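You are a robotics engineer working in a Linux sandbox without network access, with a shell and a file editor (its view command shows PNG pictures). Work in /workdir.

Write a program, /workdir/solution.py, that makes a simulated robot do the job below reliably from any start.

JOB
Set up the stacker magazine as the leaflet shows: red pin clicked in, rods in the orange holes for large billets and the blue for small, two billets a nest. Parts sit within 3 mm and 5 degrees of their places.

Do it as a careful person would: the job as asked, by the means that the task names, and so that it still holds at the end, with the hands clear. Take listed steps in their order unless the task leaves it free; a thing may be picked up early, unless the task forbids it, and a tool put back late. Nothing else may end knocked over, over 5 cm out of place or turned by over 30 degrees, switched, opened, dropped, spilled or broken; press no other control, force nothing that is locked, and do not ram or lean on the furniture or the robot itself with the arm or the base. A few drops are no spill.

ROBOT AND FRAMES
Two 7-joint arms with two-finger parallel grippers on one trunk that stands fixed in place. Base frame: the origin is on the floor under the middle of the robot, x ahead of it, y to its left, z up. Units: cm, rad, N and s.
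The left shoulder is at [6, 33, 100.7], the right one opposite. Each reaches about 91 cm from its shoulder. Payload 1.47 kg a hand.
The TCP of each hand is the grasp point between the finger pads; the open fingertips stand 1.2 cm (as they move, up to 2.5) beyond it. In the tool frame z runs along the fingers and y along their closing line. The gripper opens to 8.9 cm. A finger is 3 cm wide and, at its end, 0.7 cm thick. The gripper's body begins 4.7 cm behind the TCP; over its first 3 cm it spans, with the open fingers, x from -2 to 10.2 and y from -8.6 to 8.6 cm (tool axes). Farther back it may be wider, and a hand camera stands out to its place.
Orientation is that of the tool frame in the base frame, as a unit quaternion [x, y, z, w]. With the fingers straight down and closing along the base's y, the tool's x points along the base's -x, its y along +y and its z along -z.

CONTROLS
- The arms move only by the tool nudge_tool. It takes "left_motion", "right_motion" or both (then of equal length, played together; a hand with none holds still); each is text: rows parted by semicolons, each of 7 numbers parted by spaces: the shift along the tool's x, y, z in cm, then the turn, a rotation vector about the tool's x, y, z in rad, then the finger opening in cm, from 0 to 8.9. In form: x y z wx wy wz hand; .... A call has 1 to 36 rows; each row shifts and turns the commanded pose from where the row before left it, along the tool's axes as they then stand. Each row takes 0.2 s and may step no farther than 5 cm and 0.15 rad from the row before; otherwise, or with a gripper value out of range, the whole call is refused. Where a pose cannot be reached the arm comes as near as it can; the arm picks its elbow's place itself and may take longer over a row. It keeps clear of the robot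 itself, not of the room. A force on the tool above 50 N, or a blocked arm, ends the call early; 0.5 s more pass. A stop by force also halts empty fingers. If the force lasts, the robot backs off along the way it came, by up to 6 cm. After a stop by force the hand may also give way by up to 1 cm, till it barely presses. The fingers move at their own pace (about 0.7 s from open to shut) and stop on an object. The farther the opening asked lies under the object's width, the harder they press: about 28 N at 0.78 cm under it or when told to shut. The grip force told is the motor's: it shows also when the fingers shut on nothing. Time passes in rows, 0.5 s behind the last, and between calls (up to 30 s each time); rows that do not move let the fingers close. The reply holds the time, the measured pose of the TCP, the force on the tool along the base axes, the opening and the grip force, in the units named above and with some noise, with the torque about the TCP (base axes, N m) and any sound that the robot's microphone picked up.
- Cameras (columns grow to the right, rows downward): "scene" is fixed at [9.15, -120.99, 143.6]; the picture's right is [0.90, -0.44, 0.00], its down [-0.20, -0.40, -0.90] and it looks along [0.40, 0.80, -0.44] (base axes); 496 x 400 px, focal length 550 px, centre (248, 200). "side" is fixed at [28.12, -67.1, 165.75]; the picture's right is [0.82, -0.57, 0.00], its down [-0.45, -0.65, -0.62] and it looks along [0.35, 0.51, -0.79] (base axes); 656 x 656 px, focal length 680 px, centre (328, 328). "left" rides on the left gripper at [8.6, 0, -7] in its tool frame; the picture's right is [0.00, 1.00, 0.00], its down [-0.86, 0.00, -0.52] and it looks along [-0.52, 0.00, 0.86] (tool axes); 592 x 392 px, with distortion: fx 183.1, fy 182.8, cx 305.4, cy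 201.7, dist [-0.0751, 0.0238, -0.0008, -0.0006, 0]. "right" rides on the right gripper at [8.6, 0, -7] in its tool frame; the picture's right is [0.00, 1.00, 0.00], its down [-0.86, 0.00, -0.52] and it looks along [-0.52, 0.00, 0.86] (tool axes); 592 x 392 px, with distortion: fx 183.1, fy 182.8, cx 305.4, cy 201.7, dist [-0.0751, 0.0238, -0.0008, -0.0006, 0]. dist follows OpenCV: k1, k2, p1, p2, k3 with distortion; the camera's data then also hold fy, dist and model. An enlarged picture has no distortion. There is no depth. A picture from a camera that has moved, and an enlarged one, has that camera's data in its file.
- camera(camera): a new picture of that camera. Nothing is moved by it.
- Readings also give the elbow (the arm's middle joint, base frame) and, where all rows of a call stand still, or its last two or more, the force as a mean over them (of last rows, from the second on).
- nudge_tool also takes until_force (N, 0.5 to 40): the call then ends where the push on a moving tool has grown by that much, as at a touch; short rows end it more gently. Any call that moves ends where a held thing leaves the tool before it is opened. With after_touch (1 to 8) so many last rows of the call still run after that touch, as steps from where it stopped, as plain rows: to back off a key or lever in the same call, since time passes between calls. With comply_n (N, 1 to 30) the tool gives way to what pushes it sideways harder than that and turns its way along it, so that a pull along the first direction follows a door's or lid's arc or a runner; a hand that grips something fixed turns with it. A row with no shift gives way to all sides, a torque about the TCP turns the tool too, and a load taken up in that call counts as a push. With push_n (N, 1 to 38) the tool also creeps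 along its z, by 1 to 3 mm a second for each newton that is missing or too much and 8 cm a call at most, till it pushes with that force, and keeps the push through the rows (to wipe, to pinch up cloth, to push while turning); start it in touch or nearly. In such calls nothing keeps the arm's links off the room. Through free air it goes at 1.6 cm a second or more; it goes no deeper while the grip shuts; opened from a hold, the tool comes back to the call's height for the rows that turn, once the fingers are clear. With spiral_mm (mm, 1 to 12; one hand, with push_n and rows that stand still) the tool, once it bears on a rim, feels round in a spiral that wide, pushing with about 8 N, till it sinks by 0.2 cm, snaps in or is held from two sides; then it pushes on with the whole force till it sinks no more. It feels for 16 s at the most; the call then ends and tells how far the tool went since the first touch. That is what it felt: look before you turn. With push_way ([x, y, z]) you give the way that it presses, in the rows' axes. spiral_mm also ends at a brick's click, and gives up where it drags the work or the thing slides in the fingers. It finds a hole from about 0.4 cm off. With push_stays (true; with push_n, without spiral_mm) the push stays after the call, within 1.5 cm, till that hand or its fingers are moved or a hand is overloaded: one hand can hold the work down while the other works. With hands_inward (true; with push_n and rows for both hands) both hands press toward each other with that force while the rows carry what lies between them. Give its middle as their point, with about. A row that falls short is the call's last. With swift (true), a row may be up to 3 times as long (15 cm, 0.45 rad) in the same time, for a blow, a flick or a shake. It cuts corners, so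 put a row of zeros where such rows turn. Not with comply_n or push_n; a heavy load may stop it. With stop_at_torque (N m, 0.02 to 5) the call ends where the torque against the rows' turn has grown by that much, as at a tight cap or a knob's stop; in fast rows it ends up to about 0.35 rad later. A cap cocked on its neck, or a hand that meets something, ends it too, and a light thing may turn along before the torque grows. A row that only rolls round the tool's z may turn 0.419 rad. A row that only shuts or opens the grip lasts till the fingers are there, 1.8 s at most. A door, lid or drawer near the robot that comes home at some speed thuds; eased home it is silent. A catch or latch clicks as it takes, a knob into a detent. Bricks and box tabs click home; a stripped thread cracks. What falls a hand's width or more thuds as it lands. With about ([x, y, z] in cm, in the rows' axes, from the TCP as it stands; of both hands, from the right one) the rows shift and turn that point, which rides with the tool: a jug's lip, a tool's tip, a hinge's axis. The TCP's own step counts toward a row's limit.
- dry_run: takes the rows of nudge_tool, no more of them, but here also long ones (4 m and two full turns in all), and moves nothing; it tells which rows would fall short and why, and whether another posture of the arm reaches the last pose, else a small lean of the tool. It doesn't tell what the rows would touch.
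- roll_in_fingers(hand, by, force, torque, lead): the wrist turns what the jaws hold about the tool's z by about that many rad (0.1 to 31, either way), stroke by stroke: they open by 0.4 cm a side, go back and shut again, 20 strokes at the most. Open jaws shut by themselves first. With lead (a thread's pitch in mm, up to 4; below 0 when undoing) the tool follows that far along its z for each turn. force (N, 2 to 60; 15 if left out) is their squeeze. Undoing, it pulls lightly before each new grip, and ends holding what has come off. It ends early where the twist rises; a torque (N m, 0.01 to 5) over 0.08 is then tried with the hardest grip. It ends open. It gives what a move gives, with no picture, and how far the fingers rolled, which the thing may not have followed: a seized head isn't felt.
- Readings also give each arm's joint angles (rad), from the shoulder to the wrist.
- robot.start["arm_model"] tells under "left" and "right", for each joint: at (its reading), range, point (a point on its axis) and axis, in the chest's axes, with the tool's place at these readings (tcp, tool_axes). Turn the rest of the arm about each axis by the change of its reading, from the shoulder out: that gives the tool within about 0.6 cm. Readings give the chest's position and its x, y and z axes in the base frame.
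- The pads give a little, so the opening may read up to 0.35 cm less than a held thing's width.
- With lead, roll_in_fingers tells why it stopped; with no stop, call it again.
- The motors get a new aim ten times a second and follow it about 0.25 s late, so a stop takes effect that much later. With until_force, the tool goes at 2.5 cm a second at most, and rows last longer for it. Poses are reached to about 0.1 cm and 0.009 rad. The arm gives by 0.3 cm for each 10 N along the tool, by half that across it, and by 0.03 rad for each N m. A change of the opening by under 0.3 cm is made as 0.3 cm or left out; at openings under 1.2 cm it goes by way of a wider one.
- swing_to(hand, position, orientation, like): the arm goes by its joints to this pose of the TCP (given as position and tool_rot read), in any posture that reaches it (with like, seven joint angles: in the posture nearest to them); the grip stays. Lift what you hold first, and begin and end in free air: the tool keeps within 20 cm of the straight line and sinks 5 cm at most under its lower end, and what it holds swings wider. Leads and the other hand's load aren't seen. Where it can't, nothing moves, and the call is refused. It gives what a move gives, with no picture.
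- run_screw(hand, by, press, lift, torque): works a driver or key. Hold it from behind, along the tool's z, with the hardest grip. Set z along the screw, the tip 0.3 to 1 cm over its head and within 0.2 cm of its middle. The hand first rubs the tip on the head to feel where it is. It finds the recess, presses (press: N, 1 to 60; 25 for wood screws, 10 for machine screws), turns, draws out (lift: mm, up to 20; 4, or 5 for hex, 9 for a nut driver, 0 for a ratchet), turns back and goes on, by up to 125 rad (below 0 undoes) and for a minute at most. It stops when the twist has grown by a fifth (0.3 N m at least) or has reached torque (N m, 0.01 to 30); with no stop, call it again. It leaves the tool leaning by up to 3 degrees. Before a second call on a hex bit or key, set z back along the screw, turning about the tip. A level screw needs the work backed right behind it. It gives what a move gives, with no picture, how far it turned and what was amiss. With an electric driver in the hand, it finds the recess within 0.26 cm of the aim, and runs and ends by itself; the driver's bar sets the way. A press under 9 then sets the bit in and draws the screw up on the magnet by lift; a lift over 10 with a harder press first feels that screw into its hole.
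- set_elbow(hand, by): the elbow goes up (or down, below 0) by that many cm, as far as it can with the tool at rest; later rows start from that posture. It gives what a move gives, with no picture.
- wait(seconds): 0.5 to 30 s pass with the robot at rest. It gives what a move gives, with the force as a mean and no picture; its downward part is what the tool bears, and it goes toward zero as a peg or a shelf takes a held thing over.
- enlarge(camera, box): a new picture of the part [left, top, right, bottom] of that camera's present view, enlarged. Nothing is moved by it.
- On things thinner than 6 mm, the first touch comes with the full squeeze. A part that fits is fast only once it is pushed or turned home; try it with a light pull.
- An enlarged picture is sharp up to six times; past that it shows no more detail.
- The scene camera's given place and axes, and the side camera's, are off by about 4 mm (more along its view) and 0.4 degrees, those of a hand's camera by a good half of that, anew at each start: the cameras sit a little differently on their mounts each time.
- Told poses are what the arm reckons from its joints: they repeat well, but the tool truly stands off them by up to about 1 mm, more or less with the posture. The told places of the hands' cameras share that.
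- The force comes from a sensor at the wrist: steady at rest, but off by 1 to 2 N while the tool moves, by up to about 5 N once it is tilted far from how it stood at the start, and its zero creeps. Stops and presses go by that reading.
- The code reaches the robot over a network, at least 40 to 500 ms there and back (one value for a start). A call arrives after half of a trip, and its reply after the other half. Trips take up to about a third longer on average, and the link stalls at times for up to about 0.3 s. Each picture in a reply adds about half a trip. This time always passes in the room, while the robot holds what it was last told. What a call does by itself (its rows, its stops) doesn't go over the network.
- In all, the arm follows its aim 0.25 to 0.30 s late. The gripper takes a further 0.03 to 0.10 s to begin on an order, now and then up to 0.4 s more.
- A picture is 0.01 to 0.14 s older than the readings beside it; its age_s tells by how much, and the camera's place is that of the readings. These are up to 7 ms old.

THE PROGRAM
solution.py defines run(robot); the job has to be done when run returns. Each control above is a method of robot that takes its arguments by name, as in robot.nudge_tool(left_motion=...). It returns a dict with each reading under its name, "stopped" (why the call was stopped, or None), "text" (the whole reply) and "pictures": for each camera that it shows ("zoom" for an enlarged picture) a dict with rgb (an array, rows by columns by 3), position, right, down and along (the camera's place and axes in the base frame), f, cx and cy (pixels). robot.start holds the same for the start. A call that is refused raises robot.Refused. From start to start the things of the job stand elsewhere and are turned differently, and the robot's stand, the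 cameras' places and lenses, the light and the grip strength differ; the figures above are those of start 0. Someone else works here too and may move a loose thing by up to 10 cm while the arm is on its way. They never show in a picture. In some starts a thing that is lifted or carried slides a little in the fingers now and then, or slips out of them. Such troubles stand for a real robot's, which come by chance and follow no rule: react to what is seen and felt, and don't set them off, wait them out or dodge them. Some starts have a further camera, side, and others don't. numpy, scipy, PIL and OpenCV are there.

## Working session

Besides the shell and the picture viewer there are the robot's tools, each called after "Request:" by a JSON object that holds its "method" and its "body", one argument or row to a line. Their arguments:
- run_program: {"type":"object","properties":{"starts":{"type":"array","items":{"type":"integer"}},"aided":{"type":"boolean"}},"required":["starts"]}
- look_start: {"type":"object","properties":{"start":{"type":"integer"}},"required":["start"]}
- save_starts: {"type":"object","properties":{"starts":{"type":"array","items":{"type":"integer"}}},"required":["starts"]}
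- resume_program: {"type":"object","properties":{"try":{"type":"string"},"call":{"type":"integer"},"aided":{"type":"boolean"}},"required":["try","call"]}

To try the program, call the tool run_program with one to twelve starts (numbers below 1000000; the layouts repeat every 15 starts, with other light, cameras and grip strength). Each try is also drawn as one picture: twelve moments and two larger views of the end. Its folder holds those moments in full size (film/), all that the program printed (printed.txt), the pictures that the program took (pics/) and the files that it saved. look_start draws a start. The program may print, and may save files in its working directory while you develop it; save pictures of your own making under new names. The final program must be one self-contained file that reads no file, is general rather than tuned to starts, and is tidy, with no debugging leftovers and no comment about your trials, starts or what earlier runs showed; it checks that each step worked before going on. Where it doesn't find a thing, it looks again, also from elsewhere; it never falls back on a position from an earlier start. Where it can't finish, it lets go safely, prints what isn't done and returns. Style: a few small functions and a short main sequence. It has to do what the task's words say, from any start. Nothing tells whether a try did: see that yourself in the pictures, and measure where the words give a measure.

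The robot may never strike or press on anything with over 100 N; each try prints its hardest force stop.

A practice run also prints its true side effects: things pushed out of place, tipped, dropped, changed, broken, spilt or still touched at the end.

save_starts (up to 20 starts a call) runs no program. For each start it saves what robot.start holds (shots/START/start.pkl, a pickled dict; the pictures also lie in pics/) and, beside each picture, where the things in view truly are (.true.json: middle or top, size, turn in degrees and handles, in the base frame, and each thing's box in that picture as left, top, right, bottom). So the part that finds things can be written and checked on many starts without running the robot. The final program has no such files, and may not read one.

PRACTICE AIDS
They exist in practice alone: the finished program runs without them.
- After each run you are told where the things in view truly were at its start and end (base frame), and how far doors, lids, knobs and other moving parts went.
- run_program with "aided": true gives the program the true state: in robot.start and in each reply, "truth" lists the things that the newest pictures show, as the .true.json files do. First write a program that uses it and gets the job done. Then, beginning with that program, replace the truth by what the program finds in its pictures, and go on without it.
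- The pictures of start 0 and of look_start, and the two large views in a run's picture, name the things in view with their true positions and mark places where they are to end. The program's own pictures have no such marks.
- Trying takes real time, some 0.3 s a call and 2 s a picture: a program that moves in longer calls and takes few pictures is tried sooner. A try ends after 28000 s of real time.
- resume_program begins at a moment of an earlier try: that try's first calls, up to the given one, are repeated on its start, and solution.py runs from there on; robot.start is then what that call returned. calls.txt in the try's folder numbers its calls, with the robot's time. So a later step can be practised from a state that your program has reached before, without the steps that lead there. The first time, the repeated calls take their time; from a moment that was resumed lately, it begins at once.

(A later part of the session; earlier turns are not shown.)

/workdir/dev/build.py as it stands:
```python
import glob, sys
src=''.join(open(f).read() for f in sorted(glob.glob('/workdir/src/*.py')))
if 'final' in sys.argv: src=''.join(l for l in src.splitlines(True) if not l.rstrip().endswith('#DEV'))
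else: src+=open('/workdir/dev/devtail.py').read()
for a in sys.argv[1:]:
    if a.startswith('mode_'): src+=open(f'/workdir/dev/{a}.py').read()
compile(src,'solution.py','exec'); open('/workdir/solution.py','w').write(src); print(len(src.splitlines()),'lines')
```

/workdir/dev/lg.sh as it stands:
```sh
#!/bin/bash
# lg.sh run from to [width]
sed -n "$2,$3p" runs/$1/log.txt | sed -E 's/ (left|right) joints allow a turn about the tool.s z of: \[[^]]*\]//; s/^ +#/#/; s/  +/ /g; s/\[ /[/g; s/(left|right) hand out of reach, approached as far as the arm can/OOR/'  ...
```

```bash
cd /workdir && bash dev/lg.sh 029_start140 150 215 200; echo ....; bash dev/lg.sh 029_start140 575 640 200
```

```text
 put: short by [0.06 -0.06 -0. ]
#120 t198 l [74.85 8.33 83.96] y-23 t30 w2.12/2.1 F [0. -0. -0.] E26
#121 t199 l [74.79 8.34 90.62] y-23 t30 w2.12/2.1 F [-0. -0. -0.] E26
#122 shot left
 circle [75.28 8.07 84.12] off [0.07 0.08] r 0.603 of 0.60 score 0.68 share 1.00 True
#123 t202 l [71.81 33.83 90.94] y-7 t30 w2.12/2.1 F [0. -0. -0.] {'swing': 0.02} E34
#124 t203 l [71.82 33.71 90.94] y-7 t30 w4.72/4.7 F [-0. 0. -0.] E34
#125 shot left
 circle [72.35 33.67 83.32] off [-0.05 0.05] r 0.606 of 0.60 score 0.94 share 1.00 True
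MOVE left rod [72.3 33.72 83.32] y-8 t30 w 1.2 -> [71.95 11.4 84.12] y-15 t30 rise 0.0 cost -6.73 real 290
#126 t205 l [71.77 33.8 87.15] y-8 t30 w2.72/2.7 F [-0. -0. -0.] {'until_force': 8} E34
#127 shot left
 circle [72.3 33.72 83.32] off [0.05 0. ] r 0.600 of 0.60 score 0.96 share 0.98 True
#128 t208 l [71.77 33.8 83.16] y-8 t30 w2.72/2.7 F [0. 0. -0.] {'until_force': 6} E34
#129 t209 l [71.77 33.79 83.16] y-8 t30 w1.21/0.3 F [0. -0. -0.] E34
#130 t210 l [71.71 33.75 94.71] y-7 t30 w1.21/0.3 F [-0. -0. -1.] E34
#131 t212 l [71.43 11.55 94.74] y-15 t30 w0.20/0.3 F [-0. -0. -0.] {'swing': 0.03} E28 stopped (left hand): the held thing left the tool
TROUBLE the left hand was stopped on its way
#132 t214 l [62.03 10.51 106.75] y0 t30 w0.20/0.3 F [-0. -0. -0.] {'swing': 0.07} E30
#133 t215 l [62.03 10.54 106.69] y0 t30 w8.87/8.9 F [-0. 0. -0.] E30
#134 shot left
#135 t217 l [65.98 36.61 106.7 ] y-0 t30 w8.87/8.9 F [0. 0. -0.] {'swing': 0.28} E33
#136 shot left
#137 t218 l [34. 32.96 107.68] y0 t0 w8.87/8.9 F [-1. 0. -0.] {'swing': 0.01} E33
#138 t220 r [48.03 -25.16 107.19] y-2 t15 w8.87/8.9 F [0. 1. -0.] {'swing': 0.02} E-34
#139 t222 r [61.95 -17.54 106.7 ] y-0 t30 w8.87/8.9 F [0. 0. -0.] {'swing': 0.08} E-32
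#140 shot right
#141 t224 r [66.08 -43.37 106.71] y0 t30 w8.87/8.9 F [-0. -0. -0.] {'swing': 0.16} E-34
#142 shot right
stock rod 1 0.90 0.88 0.85 0.85 0.81 0.75 0.74 0.74 0.71 0.69
stock large billet 0 1.04 1.03 1.02 1.01
stock small billet 0 1.00 1.00
#143 t230 r [54.05 -27.44 106.72] y-0 t30 w8.87/8.9 F [-1. -0. -0.] {'swing': 0.01} E-34
#144 shot right
#145 t232 r [54.03 -45.44 106.65] y0 t30 w8.87/8.9 F [-1. 0. -0.] {'swing': 0.01} E-32
#146 shot right
#147 t235 r [34.07 -33.01 107.69] y0 t0 w8.87/8.9 F [-0. 0. -0.] {'swing': 0.01} E-33
#148 t237 l [54.03 20.54 106.67] y-0 t30 w8.87/8.9 F [0. 0. -0.] {'swing': 0.02} E33
#149 shot left
#150 t238 l [54. 38.6 106.67] y-0 t30 w8.87/8.9 F [0. 0. -0.] {'swing': 0.01} E33
#151 shot left
stock rod 1 0.90 0.88 0.88 0.88 0.87 0.86 0.86 0.86 0.81 0.78
stock large billet 0 1.12 1.11 1.11 1.01
stock small billet 0 1.11 1.05
#152 t245 l [69.03 16.55 106.62] y-0 t30 w8.87/8.9 F [-0. 0. -1.] {'swing': 0.01} E29
#153 shot left
#154 t246 l [70.03 30.53 106.7 ] y-0 t30 w8.87/8.9 F [0. -0. -0.] {'swing': 0.08} E32
#155 shot left
#156 t248 l [33.98 32.97 107.68] y0 t0 w8.87/8.9 F [-0. -0. -0.] {'swing': 0.02} E33
#157 t250 r [69.02 -23.39 106.69] y-0 t30 w8.87/8.9 F [-0. -0. 0.] {'swing': 0.04} E-31
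#158 shot right
#159 t252 r [70.07 -37.43 106.67] y-0 t30 w8.87/8.9 F [-1. -0. -1.] {'swing': 0.04} E-34
#160 shot right
stock rod 1 0.90 0.90 0.90 0.89 0.89 0.89 0.88 0.88 0.86 0.86
stock large billet 0 1.12 1.12 1.12 1.09
stock small billet 0 1.12 1.06
FOUND rod 0.96 [70.18 8.13 77.72] b-127 e0
stock rod 0 0.96 0.96 0.96 0.96 0.96 0.96 0.96 0.96 0.96 0.90 0.90 0.90 0.89 0.89
SURVEYED 12 missing [0, 0, 0, 0] odd []
#161 t283 r [34.01 -33.03 107.67] y0 t0 w8.87/8.9 F [-0. 0. -0.] {'swing': 0.02} E-33
#162 t286 l [50.91 19.08 99.31] y-61 t-7 w8.87/8.9 F [0. 0. -0.] {'swing': 0.07} E31
#163 t288 l [67.83 5.08 90.9 ] y-127 t-25 w8.87/8.9 F [0. -0. -1.] {'swing': 0.03} E20
MOVE left rod [67.49 4.52 77.72] y-127 t-25 w 1.2 -> [71.95 11.4 84.12] y-15 t65 rise 0.0 cost 9.66 real 455
#164 t292 l [67.96 4.94 84.37] y-127 t-25 w2.68/2.7 F [0. -0. -1.] {'until_force': 8} E19
#165 t294 l [67.83 5.06 80.26] y-126 t-25 w2.68/2.7 F [0. -0. -0.] {'until_force': 6} E18
#166 t296 l [67.79 5.07 80.06] y-126 t-25 w2.68/2.7 F [0. -0. 0.] {'until_force': 3} E18 stopped in row 4 (left hand): the force on the tool changed by as much as was asked
....
#435 t683 r [71.63 7.67 85.79] y45 t30 w5.11/4.3 F [-0. -0. -2.] {'until_force': 6} E-21
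 put: short by [0. -0.03 -0. ]
#436 t684 r [71.64 7.67 85.82] y45 t30 w6.05/6.1 F [-0. -1. 0.] E-21
#437 t685 r [71.63 7.7 90.9 ] y45 t30 w6.05/6.1 F [-0. -0. 0.] E-22
#438 shot right
 circle [71.95 8.07 85.12] off [-0.02 0.13] r 2.579 of 2.60 score 0.79 share 1.00 True
#439 t688 r [64.61 -14.67 90.94] y18 t30 w6.05/6.1 F [-0. -0. 0.] {'swing': 0.02} E-29
#440 t689 r [57.65 -37.01 90.87] y-7 t30 w6.05/6.1 F [-0. -1. 0.] {'swing': 0.03} E-33
#441 t690 r [57.63 -36.99 90.97] y-7 t30 w7.76/7.8 F [0. -1. 0.] E-33
#442 shot right
 circle [58.15 -37.03 77.92] off [-0.01 0.04] r 1.753 of 1.80 score 0.91 share 1.00 True
MOVE right small billet [58.14 -37. 77.92] y-8 t30 w 3.6 -> [71.95 -3.43 85.12] y-0 t30 rise 1.0 cost 7.0 real 948
#443 t695 r [57.62 -36.9 82.53] y-7 t30 w5.76/5.8 F [-0. -0. 0.] {'until_force': 8} E-33
#444 shot right
 circle [58.14 -37. 77.92] off [0.01 0.02] r 1.756 of 1.80 score 0.90 share 0.90 True
#445 t698 r [57.52 -36.92 78.59] y-8 t30 w5.76/5.8 F [-0. -0. 0.] {'until_force': 6} E-32
#446 t699 r [57.53 -36.95 78.55] y-8 t30 w2.65/2.7 F [-0. -1. 0.] E-33
#447 t700 r [57.56 -36.99 91. ] y-8 t30 w2.65/2.7 F [-0. -0. 0.] E-33
TROUBLE the fingers missed a small billet
#448 t702 r [57.64 -36.94 94.7 ] y-8 t30 w2.65/2.7 F [-0. -1. 1.] E-33
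#449 t704 r [61.98 -17.61 106.69] y-0 t30 w2.65/2.7 F [0. -1. 1.] {'swing': 0.24} E-31
#450 t706 r [62.03 -17.42 106.7 ] y-0 t30 w8.87/8.9 F [0. -1. 0.] E-31
#451 shot right
#452 t708 r [66.02 -43.51 106.74] y-0 t30 w8.87/8.9 F [-0. -0. 1.] {'swing': 0.01} E-34
#453 shot right
#454 t709 r [33.96 -32.97 107.74] y0 t0 w8.87/8.9 F [-0. -0. 1.] {'swing': 0.01} E-33
#455 t712 l [48.02 21.79 107.17] y3 t15 w2.09/2.1 F [-0. -1. -1.] {'swing': 0.02} E34
#456 t713 l [61.91 10.54 106.64] y-0 t30 w2.09/2.1 F [0. -1. -0.] {'swing': 0.11} E30
#457 t715 l [62.01 10.54 106.68] y-0 t30 w8.87/8.9 F [-0. -1. -1.] E30
#458 shot left
#459 t717 l [65.96 36.58 106.67] y-0 t30 w8.87/8.9 F [-0. -1. -0.] {'swing': 0.11} E33
#460 shot left
stock large billet 0 1.02
stock small billet 0 1.02
SURVEYED 4 missing [0, 0, 0, 0] odd []
#461 t720 l [33.98 33. 107.73] y-0 t0 w8.87/8.9 F [-1. -1. -0.] {'swing': 0.01} E33
#462 t722 r [50.44 -35.18 99.34] y2 t15 w8.87/8.9 F [0. -0. 1.] {'swing': 0.02} E-33
#463 t723 r [66.89 -37.38 90.92] y0 t30 w8.87/8.9 F [-0. -0. -0.] {'swing': 0.03} E-34
#464 shot right
 circle [67.45 -37.33 77.92] off [0.09 0.02] r 1.756 of 1.80 score 0.92 share 1.00 True
MOVE right small billet [67.54 -37.31 77.92] y-0 t30 w 3.6 -> [71.95 -3.43 85.12] y-0 t30 rise 1.0 cost 7.0 real 986
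#465 t728 r [66.98 -37.23 82.59] y-0 t30 w5.80/5.8 F [-0. -1. 1.] {'until_force': 8} E-35
#466 shot right
 circle [67.54 -37.31 77.92] off [-0.04 0.01] r 1.756 of 1.80 score 0.90 share 1.00 True
#467 t730 r [67.01 -37.35 78.51] y0 t30 w5.80/5.8 F [-0. -1. 0.] {'until_force': 6} E-35
#468 t732 r [67.01 -37.37 78.52] y0 t30 w3.56/2.7 F [-0. -0. 1.] E-35
#469 t734 r [67.02 -37.35 90.25] y0 t30 w2.68/2.7 F [-0. -0. 0.] E-34 stopped in row 4 (right hand): the held thing left the tool
#470 t735 r [67.02 -37.33 90.95] y0 t30 w2.75/2.7 F [-0. -1. 0.] E-34
TROUBLE a small billet was lost in lifting
#471 t736 r [67.05 -37.32 94.67] y0 t30 w2.75/2.7 F [-0. -0. 1.] E-34
#472 t738 r [62.03 -17.57 106.6 ] y0 t30 w2.75/2.7 F [-0. -1. 0.] {'swing': 0.09} E-31
#473 t740 r [61.98 -17.39 106.69] y0 t30 w8.84/8.9 F [0. -1. 1.] E-32
#474 shot right
#475 t742 r [66.03 -43.45 106.66] y0 t30 w8.84/8.9 F [-0. -0. 0.] {'swing': 0.15} E-34
#476 shot right
#477 t744 r [34. -33.03 107.64] y0 t0 w8.84/8.9 F [0. 0. 0.] {'swing': 0.02} E-33
#478 t745 l [48.02 21.73 107.25] y3 t14 w8.87/8.9 F [-0. -1. -0.] {'swing': 0.01} E34
#479 t747 l [62.04 10.65 106.69] y0 t30 w8.87/8.9 F [-0. -1. -0.] {'swing': 0.11} E30
#480 shot left
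#481 t750 l [65.98 36.46 106.62] y-0 t30 w8.87/8.9 F [-0. -1. -0.] {'swing': 0.11} E33
#482 shot left
stock large billet 0 1.02
stock small billet 0 1.02
SURVEYED 4 missing [0, 0, 0, 0] odd []
#483 t754 l [34.04 33. 107.7 ] y-0 t0 w8.87/8.9 F [-1. -1. -0.] {'swing': 0.01} E33
#484 t757 r [66.07 -34.92 90.9 ] y-68 t30 w8.84/8.9 F [0. -1. 1.] {'swing': 0.03} E-30
```

```bash
cd /workdir && python dev/build.py final && wc solution.py && grep -n -i -E "dev|debug|trial|start [0-9]|pickle|open\(|note\(" solution.py | head -20; sed -n 1,520p solution.py
```

```text
1384 lines
 1384  8675 66425 solution.py
259:def best_ends(views, kind, trials):
261:    scores = np.sort(np.nan_to_num([outline_scores(view, kind, trials) for view in views]), 0)[-4:].mean(0)
262:    return scores.max(), trials[scores.argmax()]
985:                trials = np.array([view.towards(ends, np.c_[pair,]) for pair in product(heights, heights)
987:                slides = np.multiply.outer(np.arange(-1, 1.1, 0.25), unit(np.diff(trials, axis=1)))
988:                score, ends = best_ends(near, kind, (trials + slides).reshape(-1, 2, 3))
"""Sets up the stacker magazine: the red pin, four guide rods a nest, then two layers of billets."""
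import math
from collections import Counter
from contextlib import contextmanager, suppress
from copy import copy
from dataclasses import dataclass, replace
from functools import cache
from itertools import product

import cv2
import numpy as np
from scipy.ndimage import median_filter
from scipy.optimize import least_squares
from scipy.spatial.transform import Rotation

DEG = math.pi / 180
UP = np.array([0.0, 0.0, 1.0])

# Sizes of the fixtures in cm; points on them are counted from their middles.
PLATE_SIZE, RACK_SIZE = (16.0, 35.9, 3.2), (28.0, 14.3, 2.5)
NESTS = np.array([(0, 11.5), (0, 0), (0, -11.5)])
ORANGE = 3.335 * np.array([(1, 0), (0, 1), (0, -1), (-1, 0)])
BLUE = 2.535 * math.sqrt(0.5) * np.array([(1, 1), (1, -1), (-1, 1), (-1, -1)])
RINGS = [(nest + hole, warmth) for nest in NESTS for holes, warmth in ((ORANGE, 1), (BLUE, -1)) for hole in holes]
RED_HOLE, LABEL = (-5.8, 5.75), (-6.1, 0.0)
TABS = [(x, y) for x in (-5.0, 5.0) for y in (-19.2, 19.2)]
RACK_HOLES = [(4.6 * i, 4.6 * j) for i in (-1.5, -0.5, 0.5, 1.5) for j in (-1, 0, 1)]
SPARE_HOLE = (-11.6, 0.0)
HOLE_DEPTH, RACK_DEPTH, PIN_SHAFT = 2.0, 2.1, 1.8
BENCH_END, WALL = 59.5, 67.0
# The pin's head, collar and shaft: paint (1 red, 2 grey) and outline as (distance from the head's end, radius).
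PIN_OUTLINE = [(1, [(0, 0.95), (0.3, 1.2), (1.75, 1.2), (2.0, 1.0)]), (1, [(2.0, 0.85), (2.8, 0.85)]),
               (2, [(2.8, 0.5), (4.6, 0.5)])]


@dataclass(frozen=True)
class Kind:
    """A sort of round part. Its grips, best first, are (distance of the pads from its top, its width there)."""
    name: str
    count: int
    radius: float
    length: float
    grips: tuple


PIN = Kind("pin", 1, 1.2, 4.6, ((0.3, 2.4), (-0.25, 2.4), (1.2, 2.4), (5.0, 1.0)))
ROD = Kind("rod", 12, 0.6, 9.0, ((1.1, 1.2), (2.8, 1.2), (4.5, 1.2)))
LARGE = Kind("large billet", 4, 2.6, 4.0, ((0.5, 5.2), (2.0, 5.2)))
SMALL = Kind("small billet", 2, 1.8, 4.0, ((0.3, 3.6), (2.0, 3.6)))
KINDS = (PIN, ROD, LARGE, SMALL)


@dataclass(eq=False)
class Part:
    """A part, or a place for one: the middle of its top (the pin's head) and the way from foot to top."""
    kind: Kind
    top: np.ndarray
    axis: np.ndarray

    @property
    def lying(self):
        return abs(self.axis[2]) < 0.98

    @property
    def true(self):
        """Whether it stands upright or lies level, so that its slope is known exactly."""
        return abs(self.axis[2]) in (0, 1)

    @property
    def middle(self):
        return self.top - self.axis * self.kind.length / 2

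    @property
    def bearing(self):
        return math.atan2(self.axis[1], self.axis[0])

    @property
    def half_height(self):
        return abs(self.axis[2]) * self.kind.length / 2 + math.hypot(*self.axis[:2]) * self.kind.radius

    @property
    def block(self):
        shape = (self.kind.length / 2, self.kind.radius, 0) if self.lying else (0, 0, self.kind.radius)
        return *(self.middle + self.half_height * UP), self.bearing, *shape

    def flipped(self):
        return Part(self.kind, self.top - self.axis * self.kind.length, -self.axis)


class Trouble(Exception):
    """A step that did not work."""


def heading(yaw):
    return np.stack([np.cos(yaw), np.sin(yaw), np.zeros_like(yaw)], -1)


def unit(vectors):
    return vectors / np.linalg.norm(vectors, axis=-1, keepdims=True)


def turned(points, yaw):
    return np.asarray(points) @ [[math.cos(yaw), math.sin(yaw)], [-math.sin(yaw), math.cos(yaw)]]


def on(pose, point, height=0.0):
    """The place in the base frame of a point on a fixture whose top has the pose (x, y, z, yaw)."""
    return np.append(pose[:2] + turned(point, pose[3]), pose[2] + height)


def at_height(place, height):
    return np.append(place[:2], height)


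def apart(a, b):
    return math.dist(a[:2], b[:2])


# ---------------------------------------------------------------- seeing

class View:
    """A hand camera's picture, with the camera's place corrected by its mounting error."""

    def __init__(self, shot, mount):
        axes = np.column_stack([shot["right"], shot["down"], shot["along"]])
        self.shot, self.image = shot, np.log(shot["rgb"].astype(np.float32) + 15)
        self.origin = shot["position"] + axes @ mount[:3]
        self.axes = axes @ Rotation.from_rotvec(mount[3:]).as_matrix()

    def pixels(self, points):
        local = (points - self.origin) @ self.axes
        return self.shot["f"] * local[..., :2] / np.maximum(local[..., 2:], 0.1) + (self.shot["cx"], self.shot["cy"])

    def towards(self, points, height):
        """Where the lines of sight to some places pass that height."""
        rays = points - self.origin
        return self.origin + rays * (height - self.origin[2]) / rays[..., 2:]

    def colours(self, points):
        """Logarithms of red, green and blue at a 2-D array of places; NaN outside the picture."""
        pixels = self.pixels(points).astype(np.float32)
        return cv2.remap(self.image, pixels, None, cv2.INTER_LINEAR, borderValue=(math.nan,) * 3)


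def grid(centre, half, step):
    """Places on a level rectangle round the centre, x along the rows and y along the columns."""
    xs, ys = (np.arange(-round(h / step), round(h / step) + 1) * step for h in np.broadcast_to(half, 2))
    return centre + np.stack(np.meshgrid(xs, ys, [0.0], indexing="ij"), -1)[:, :, 0]


def shifted(image, cells):
    """The image moved so that each cell holds what lay so many cells from it."""
    move = np.float32([[1, 0, -cells[1]], [0, 1, -cells[0]]])
    return cv2.warpAffine(image, move, image.shape[1::-1])


def widened(score, cells):
    """A map whose peaks are wider by so many cells, yet still highest in their middles."""
    return cv2.GaussianBlur(cv2.dilate(score, None, iterations=cells), (0, 0), 1)


def peak(score):
    return np.unravel_index(np.argmax(score), score.shape)


def peaks(score, places, least, spacing):
    """The peaks of a map that are so high and so far apart at least, best first, as (score, cell)."""
    found = []
    while score.max() > least:
        found.append((score.max(), peak(score)))
        score = score * (np.linalg.norm(places - places[peak(score)], axis=-1) > spacing)
    return found


def tones(colours):
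    """Brightness and two hues, weighted so that edges of hue count as much as edges of shade."""
    return colours @ np.float32([[0.33, 1.5, 1], [0.33, 0, -1], [0.33, -1.5, 0]])


def ring_map(view, places, step):
    """How well a painted ring fits at each place: up to 1 for an orange one, down to -1 for a blue one."""
    warmth = np.nan_to_num(np.exp(view.colours(places)) @ np.float32([1, 0, -1]))
    radius = np.linalg.norm(grid(0, 1.25, step), axis=-1)
    ring, disc = np.exp(-((radius - 0.89) / 0.17) ** 2), (radius < 1.26) / np.sum(radius < 1.26)
    kernel = disc * (ring - np.sum(ring * disc))
    spread = cv2.filter2D(warmth ** 2, -1, disc) - cv2.filter2D(warmth, -1, disc) ** 2
    return cv2.filter2D(warmth, -1, kernel) / np.sqrt((np.abs(spread) + 50) * np.sum(kernel * ring))


def edge_maps(view, places, step, count=12):
    """For each of some directions, how surely an edge faces that way at each place (0 to 1)."""
    image = cv2.GaussianBlur(tones(view.colours(places)), (0, 0), 0.8)
    gx, gy = np.nan_to_num(np.gradient(image, step, axis=(0, 1)))
    xx, xy, yy = (np.sum(a * b, -1) for a, b in ((gx, gx), (gx, gy), (gy, gy)))
    floor = (0.035 / step) ** 2
    for angle in np.arange(count) * math.pi / count:
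        facing = (xx - yy) * math.cos(2 * angle) + 2 * xy * math.sin(2 * angle)
        yield angle, np.maximum(facing / (xx + yy + floor), 0) ** 2


def circle_map(view, places, step, radius):
    """The share of a level circle round each place that runs along an edge."""
    return np.mean([shifted(edges, side * radius / step * heading(angle))
                    for angle, edges in edge_maps(view, places, step) for side in (1, -1)], 0)


def best_pose_of(pattern, places, step):
    """Where a pattern of (point, map) collects the most from its maps: that score and the pose."""
    pattern = [(point, widened(score, 1)) for point, score in pattern]
    found = []
    for yaw in np.arange(-20, 21, 2) * DEG:
        score = np.mean([shifted(score, turned(point, yaw) / step) for point, score in pattern], 0)
        found.append((score.max(), np.append(places[peak(score)], yaw)))
    return max(found, key=lambda item: item[0])


def fit_circle(view, centre, radius):
    """Fits a level circle to the edge near the given one: centre, radius and the share that lies on the edge."""
    ways = heading(np.arange(60) * 6 * DEG)
    terms = np.column_stack([ways[:, :2], np.ones(len(ways))])
    for reach in (0.3, 0.2):
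        offsets = np.arange(-reach, reach, 0.01)
        profile = tones(view.colours(centre + (radius + offsets)[:, None] * ways[:, None]))
        slope = np.gradient(cv2.GaussianBlur(profile, (0, 0), 2.5, sigmaY=0.7), 0.01, axis=1)
        strength = np.nan_to_num(np.linalg.norm(slope, axis=-1))
        edge, clear = offsets[strength.argmax(1)], strength.max(1) > 0.3
        fit = least_squares(lambda p: (terms @ p - edge) * clear, np.zeros(3), loss="cauchy", f_scale=0.03)
        centre, radius = centre + (*fit.x[:2], 0), radius + fit.x[2]
    return centre, radius, np.mean(clear & (np.abs(fit.fun) < 0.07))


def find_circle(view, guess, radius, reach):
    """The middle of a level disc of that radius within reach of the guess, or None."""
    step = 0.03 + radius / 40
    places = grid(guess, reach + radius + 0.2, step)
    score = circle_map(view, places, step, radius) * (np.linalg.norm(places - guess, axis=-1) <= reach)
    centre, seen_radius, share = fit_circle(view, places[peak(score)], radius)
    good = score.max() > 0.3 and share > 0.55 and -0.04 - radius / 25 < seen_radius - radius < 0.13
    return centre if good else None


def outline_scores(view, kind, ends):
    """How clearly cylinders, each given by two ends, stand out in grey from what is round them; NaN if out of view."""
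    middle, axis = ends.mean(1, keepdims=True), unit(np.diff(ends, axis=1))
    sight = unit(middle - view.origin)
    side = unit(np.cross(axis, sight))
    lengthways = np.cross(sight, side)
    bulge = np.cross(axis, side) * np.sign(np.sum(axis * sight, -1, keepdims=True))
    spine = middle + axis * kind.length * np.linspace(-0.43, 0.43, 8)[:, None]
    rim = axis * kind.length / 2 + kind.radius * heading(np.radians([55, 90, 125]))[:, :2] @ np.hstack([side, bulge])
    border = np.hstack([spine + kind.radius * side, spine - kind.radius * side, middle + rim, middle - rim])
    outward = np.repeat(np.hstack([side, -side, lengthways, -lengthways]), [8, 8, 3, 3], 1)
    outer, inner, core = (tones(view.colours(border + depth * outward)) for depth in (0.17, -0.17, -0.5))
    contrast, tint = np.sum((outer - inner) ** 2, -1), np.sum(core[..., 1:] ** 2, -1)
    shares = np.add.reduceat(contrast / (contrast + 0.02) / (1 + 16 * tint ** 2), [0, 8, 16, 19], 1) / [8, 8, 3, 3]
    return np.prod(shares ** [0.35, 0.35, 0.15, 0.15], 1)


def best_ends(views, kind, trials):
    """Of some pairs of ends, the one whose four clearest views bear it out best: that score and the pair."""
    scores = np.sort(np.nan_to_num([outline_scores(view, kind, trials) for view in views]), 0)[-4:].mean(0)
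    return scores.max(), trials[scores.argmax()]


def fit_ends(views, kind, ends, freedom):
    """Shifts the ends of a cylinder, by less and less and as freely as given for each axis, for the best fit."""
    shifts = np.random.default_rng(0).normal(size=(6, 500, 2, 3)) * np.linspace(0, 1, 500)[:, None, None] * freedom
    for size, shift in zip(np.geomspace(0.4, 0.06, len(shifts)), shifts):
        score, ends = best_ends(views, kind, ends + size * shift)
    return score, ends


def bars_in(view, kind, height):
    """The ends of what looks like lying cylinders in a view: pairs of parallel edges of the right length."""
    step, half = 0.12 + kind.radius / 20, kind.length / 2
    places, near, scores = grid(at_height(view.origin, height), (26, 40), step), grid(0, half + 2, step), []
    for angle, edges in edge_maps(view, places, step, 36):
        along, across = np.abs(near @ heading(angle + 90 * DEG)), near @ heading(angle)
        line = np.exp(-(across / step) ** 2) * np.sign(half - along) * (along < half + 2)
        side = cv2.filter2D(edges, -1, line / line[line > 0].sum())
        scores.append(np.minimum(*(shifted(side, way * kind.radius / step * heading(angle)) for way in (1, -1))))
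    for _, cell in peaks(np.max(scores, 0), places, 0.25, 1.5)[:15]:
        axis = heading((np.argmax([score[cell] for score in scores]) * 5 + 90) * DEG)
        yield places[cell] + np.outer((-half, half), axis)


def ring_sightings(view, plate):
    """The plate's rings that this view shows clearly, as (point on the plate, where it is seen)."""
    found = []
    for point, warmth in RINGS:
        places = grid(on(plate, point), 2.7, 0.03)
        score = warmth * ring_map(view, places, 0.03)[40:-40, 40:-40]
        if score.max() > 0.75:
            found.append((point, places[40:-40, 40:-40][peak(score)]))
    return found


def plate_drift(view, plate, place):
    """How far from their reckoned places the view shows the rings that are nearest to a place."""
    nearest = sorted(ring_sightings(view, plate), key=lambda sighting: apart(sighting[1], place))[:8]
    drifts = [at - on(plate, point) for point, at in nearest if apart(at, place) < 16]
    return np.median(drifts, 0) if len(drifts) > 2 else np.zeros(3)


def calibrate(shots, mount, plate):
    """Fits a camera's mounting error and the plate's pose to the rings in some of its pictures."""
    sightings = [(shot, ring_sightings(View(shot, mount), plate)) for shot in shots]
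    sightings = [(shot, [point for point, _ in found], View(shot, mount).pixels(np.array([at for _, at in found])))
                 for shot, found in sightings if len(found) > 5]
    if len(sightings) < 3:
        raise Trouble("too few of the plate's rings were seen")

    def misfit(p):
        errors = [View(shot, p[:6]).pixels(np.array([on(p[6:], point) for point in points])) - pixels
                  for shot, points, pixels in sightings]
        return np.concatenate([*map(np.ravel, errors), p[:3] / 0.3, p[3:6] / 0.005])

    fit = least_squares(misfit, np.concatenate([mount, plate]), loss="soft_l1", f_scale=0.7)
    return fit.x[:6], fit.x[6:]


# ---------------------------------------------------------------- the bench

def distance_to(block, points):
    """How far each point is from an upright block: (x, y, top, yaw, half length, half width, radius of corners)."""
    x, y, top, yaw, length, width, radius = block
    along, across = np.moveaxis(np.abs(turned(points[..., :2] - (x, y), -yaw)) - (length, width), -1, 0)
    aside = np.hypot(np.maximum(along, 0), np.maximum(across, 0)) + np.minimum(np.maximum(along, across), 0)
    return np.maximum(aside - radius, points[..., 2] - top)


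class Bench:
    """What is known to be on the bench: the fixtures' poses, the loose and the placed parts, and where grips failed."""

    def __init__(self, plate):
        self.plate, self.rack = plate, None
        self.height = plate[2] - PLATE_SIZE[2]
        self.leaflet = (np.zeros(1), np.full(1, 1e3))
        self.loose, self.placed, self.failed = [], [], []
        self.leeway = 0.0  # by how much a hand may come nearer to things than usual

    def missing(self, kind):
        """How many parts of a kind are not accounted for."""
        return kind.count - sum(part.kind is kind for part in self.loose + self.placed)

    def failures(self, place, reach):
        """How often a grip has failed near a place."""
        return sum(math.dist(place, tcp) < reach for tcp in self.failed)

    def forget(self, part):
        self.loose, self.placed = ([other for other in parts if math.dist(other.middle, part.middle) > 0.7]
                                   for parts in (self.loose, self.placed))

    def without(self, *parts):
        """The bench as it would be with those parts taken away."""
        bench = copy(self)
        for part in parts:
            bench.forget(part)
        return bench

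    def note_placed(self, goals):
        """Counts the loose parts that sit in one of the goals as placed."""
        for goal, part in product(goals, self.loose):
            if part.kind is goal.kind and math.dist(part.top, goal.top) < 0.7:
                self.forget(part)
                self.placed.append(goal)

    def on_plate(self, part):
        return self.floor(part.middle) == self.plate[2]

    def fixtures(self):
        """The plate, the rack and the plate's tabs as blocks."""
        blocks = [(*pose, size[0] / 2, size[1] / 2, 0) for pose, size in
                  ((self.plate, PLATE_SIZE), (self.rack, RACK_SIZE)) if pose is not None]
        return blocks + [(*on(self.plate, tab, 0.7 - PLATE_SIZE[2]), self.plate[3], 1.2, 1.4, 0) for tab in TABS]

    def blocks(self):
        return self.fixtures() + [part.block for part in self.loose + self.placed]

    def clearance(self, points, blocks):
        """How far each point is from the blocks, the wall and the leaflet, which leans back from its foot."""
        x, y, z = np.moveaxis(points, -1, 0)
        room = np.interp(y, *self.leaflet) + (z - self.height) * math.tan(20 * DEG) - x - 0.5
        room = np.minimum(room, self.plate[1] + WALL - 1 - y)
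        return np.min([room, *(distance_to(block, points) for block in blocks)], 0)

    def has_room_for(self, part):
        """Whether a part that was seen can be a further one, and not a known one seen at another depth."""
        known = self.loose + self.placed
        return (self.clearance(part.middle, [other.block for other in known]) > min(part.kind.radius - 0.4, 1.2)
                and all(math.dist(part.top, other.top) > 3.1 for other in known))

    def floor(self, places):
        """The height of the bench, plate or rack under a place or an array of them."""
        feet = places * (1, 1, 0) + self.height * UP
        tops = [np.where(distance_to(block, feet) < 0, block[2], self.height) for block in self.fixtures()[:2]]
        return np.max(tops, 0)

    def hidden(self, view, places):
        """Which of some places lie behind the plate or the rack."""
        behind = np.zeros(places.shape[:-1], bool)
        for block in self.fixtures()[:2]:
            if block[2] > places[..., 2].max():
                behind |= distance_to(block, view.towards(places, block[2] - 0.01)) < 0
        return behind


def leaflet_foot(views, bench):
    """For each y, the x at which the white leaflet behind the plate begins."""
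    places = grid(on(bench.plate, (22, 0), -PLATE_SIZE[2]), (14, 45), 0.5)
    white = np.zeros(places.shape[:2], np.uint8)
    for view in views:
        plain = np.nanmedian(view.colours(grid(view.origin * (1, 1, 0) + bench.height * UP, 18, 1)).min(-1))
        white |= view.colours(places).min(-1) > plain + 0.45
    _, labels, stats, _ = cv2.connectedComponentsWithStats(white)
    behind_plate = np.bincount(labels[:, 60:-60].ravel(), minlength=len(stats))
    behind_plate[0] = 0
    white = (labels == behind_plate.argmax()) & (behind_plate.max() > 50)
    foot = np.where(white.any(0), places[white.argmax(0), 0, 0], 1e3)
    return places[0, :, 1], median_filter(foot, 25)


def redness(colours):
    """Red less green, for its brightness: about 0.1 on the bench and 0.6 on the pin."""
    return np.nan_to_num(np.tanh((colours[..., 0] - colours[..., 1]) / 2))


def pin_shadow(view, pin, centre, step, size):
    """The pin as the view would show it on a level grid round the centre: masks of its red and its grey."""
    side = np.cross(pin.axis, UP) if pin.lying else np.array([1.0, 0, 0])
    circle = heading(np.arange(24) * 15 * DEG)[:, :2] @ [side, np.cross(pin.axis, side)]
    image = np.zeros((2 * size + 1,) * 2, np.uint8)
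    for paint, outline in PIN_OUTLINE[::1 if (view.origin - pin.middle) @ pin.axis < 0 else -1]:
        points = np.concatenate([pin.top - depth * pin.axis + radius * circle for depth, radius in outline])
        cells = (view.towards(points, centre[2]) - centre)[:, 1::-1] / step + size
        cv2.fillConvexPoly(image, cv2.convexHull(np.int32(cells * 16)), paint, shift=4)
    return np.float32(np.dstack([image == 1, image == 2]))


def fit_pin(view, bench, poses):
    """Shifts each of some poses of the pin to fit the colours; gives the best overlap (0 to 1) and that pin."""
    step, size, centre = 0.05, 75, poses[0].top - 1.3 * poses[0].axis
    places = grid(centre, 5.5, step)
    colours = view.colours(places)
    ring = np.linalg.norm(view.towards(places, bench.plate[2]) - on(bench.plate, RED_HOLE), axis=-1) < 1.3
    shown = ~(ring | bench.hidden(view, places) | np.isnan(colours[..., 0]))
    red = np.clip((redness(colours) - 0.27) / 0.08, -1, 1) * shown
    coolness, blue = np.nan_to_num([colours[..., 2] - colours[..., 0], colours[..., 2]])
    steely = np.maximum(coolness - np.median(coolness) - 0.12, blue - np.median(blue) - 0.35)
    grey = np.clip(steely / 0.1, -1, 1) * shown
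    evidence, found = np.float32(np.dstack([red, 0.6 * grey])), []
    for pin in poses:
        score = cv2.matchTemplate(evidence, pin_shadow(view, pin, centre, step, size), cv2.TM_CCORR)
        found.append((score.max(), replace(pin, top=pin.top + places[size:-size, size:-size][peak(score)] - centre)))
    score, pin = max(found, key=lambda item: item[0])
    return score / (max(np.sum(red > 0), 4.5 / step ** 2) + 1 / step ** 2), pin


def loose_pin(view, bench, guess):
    """The pin, lying or standing on its head, whose red is near the guess: overlap and pin."""
    floor = np.append(guess[:2], bench.floor(guess))
    poses = [Part(PIN, floor + PIN.radius * UP + 1.3 * axis, axis) for axis in heading(np.arange(120) * 3 * DEG)]
    return fit_pin(view, bench, poses + [Part(PIN, floor, -UP)])


def pins_in(view, bench):
    """The red patches of a view that could be the pin, as (overlap, pin)."""
    places = grid(on(bench.plate, (0, 0), PIN.radius - PLATE_SIZE[2]), (35, 75), 0.2)
    red = (redness(view.colours(places)) > 0.3) & (bench.clearance(places, []) > 0)
    _, labels, stats, _ = cv2.connectedComponentsWithStats(np.uint8(red))
    patches = [places[labels == n].mean(0) for n, area in enumerate(stats[:, 4] * 0.2 ** 2) if 2.5 < area < 20]
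    return [loose_pin(view, bench, view.towards(patch, bench.floor(patch) + PIN.radius)) for patch in patches]


# ---------------------------------------------------------------- the arms

WIDE, NARROW = [130, 85, 480, 317], [155, 100, 455, 300]  # boxes of a hand's picture that are enlarged
WIDEST, WRIST = 8.9, 24.66  # the widest opening; how far the wrist lies behind the TCP
USUAL, LEVEL = 30 * DEG, 55 * DEG  # tilts: where the camera looks straight down; beyond which the hand counts as level
FINGER = ((0, 0, 5), (0.7, 0, 0.9), (1.45, 1.3, 1.8), (1.7, 3.3, 1.7))  # faces: thickness, start from the tip, length


def frame(yaw, tilt):
    """Tool axes of a hand that points down, leant by tilt towards yaw, the side that its camera is on."""
    ahead, c, s = heading(yaw), np.cos(tilt)[..., None], np.sin(tilt)[..., None]
    return np.stack([c * ahead + s * UP, np.cross(ahead, UP), s * ahead - c * UP], -1)


def wrapped(angle):
    return (angle + math.pi) % (2 * math.pi) - math.pi


def fingertip(opening):
    """How far the fingertips stand beyond the TCP."""
    return np.interp(opening, [0, 2.4, 3.6, 5.2, 7, 8.9], [2.5, 2.53, 2.48, 2.26, 1.85, 1.22])


def patch(corner, along, across):
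    """Points that cover a parallelogram."""
    counts = [math.ceil(np.linalg.norm(side) / 0.9) + 1 for side in (along, across)]
    return np.array([np.add(corner, np.multiply(along, a) + np.multiply(across, b))
                     for a in np.linspace(0, 1, counts[0]) for b in np.linspace(0, 1, counts[1])])


@cache
def hand_points(opening):
    """Points on the hand in the tool frame: those of the fingers, and those of the rest."""
    y, z, elbow = opening / 2, fingertip(opening), 5.3 + 0.37 * opening
    finger = np.concatenate([patch((-1.5, y + thickness, z - back), (3, 0, 0), (0, 0, -length))
                             for thickness, back, length in FINGER])
    link = patch((-0.6, y + 1.7, z - 4.5), (1.2, 0, 0), (0, elbow - y - 1.7, 0.8 - z))
    rest = [patch((x0, -half, z0), (x1 - x0, 0, z1 - z0), (0, 2 * half, 0)) for x0, z0, x1, z1, half in (
        (2.4, -4.4, -2.4, -4.4, 5), (-2.4, -4.4, -3.7, -14.5, 5), (-5.6, -8.2, -5.6, -12.3, 1.7),
        (-4.7, -14.5, -4.7, -29, 3.5), (2.4, -4.7, 10.2, -4.7, 1.7), (10.2, -4.7, 10.8, -9, 1.7))]
    return np.concatenate([finger, finger * (1, -1, 1)]), np.concatenate([link, link * (1, -1, 1), *rest])


class Arm:
    """One arm: its last readings, its kinematics, its moves and its camera."""
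```

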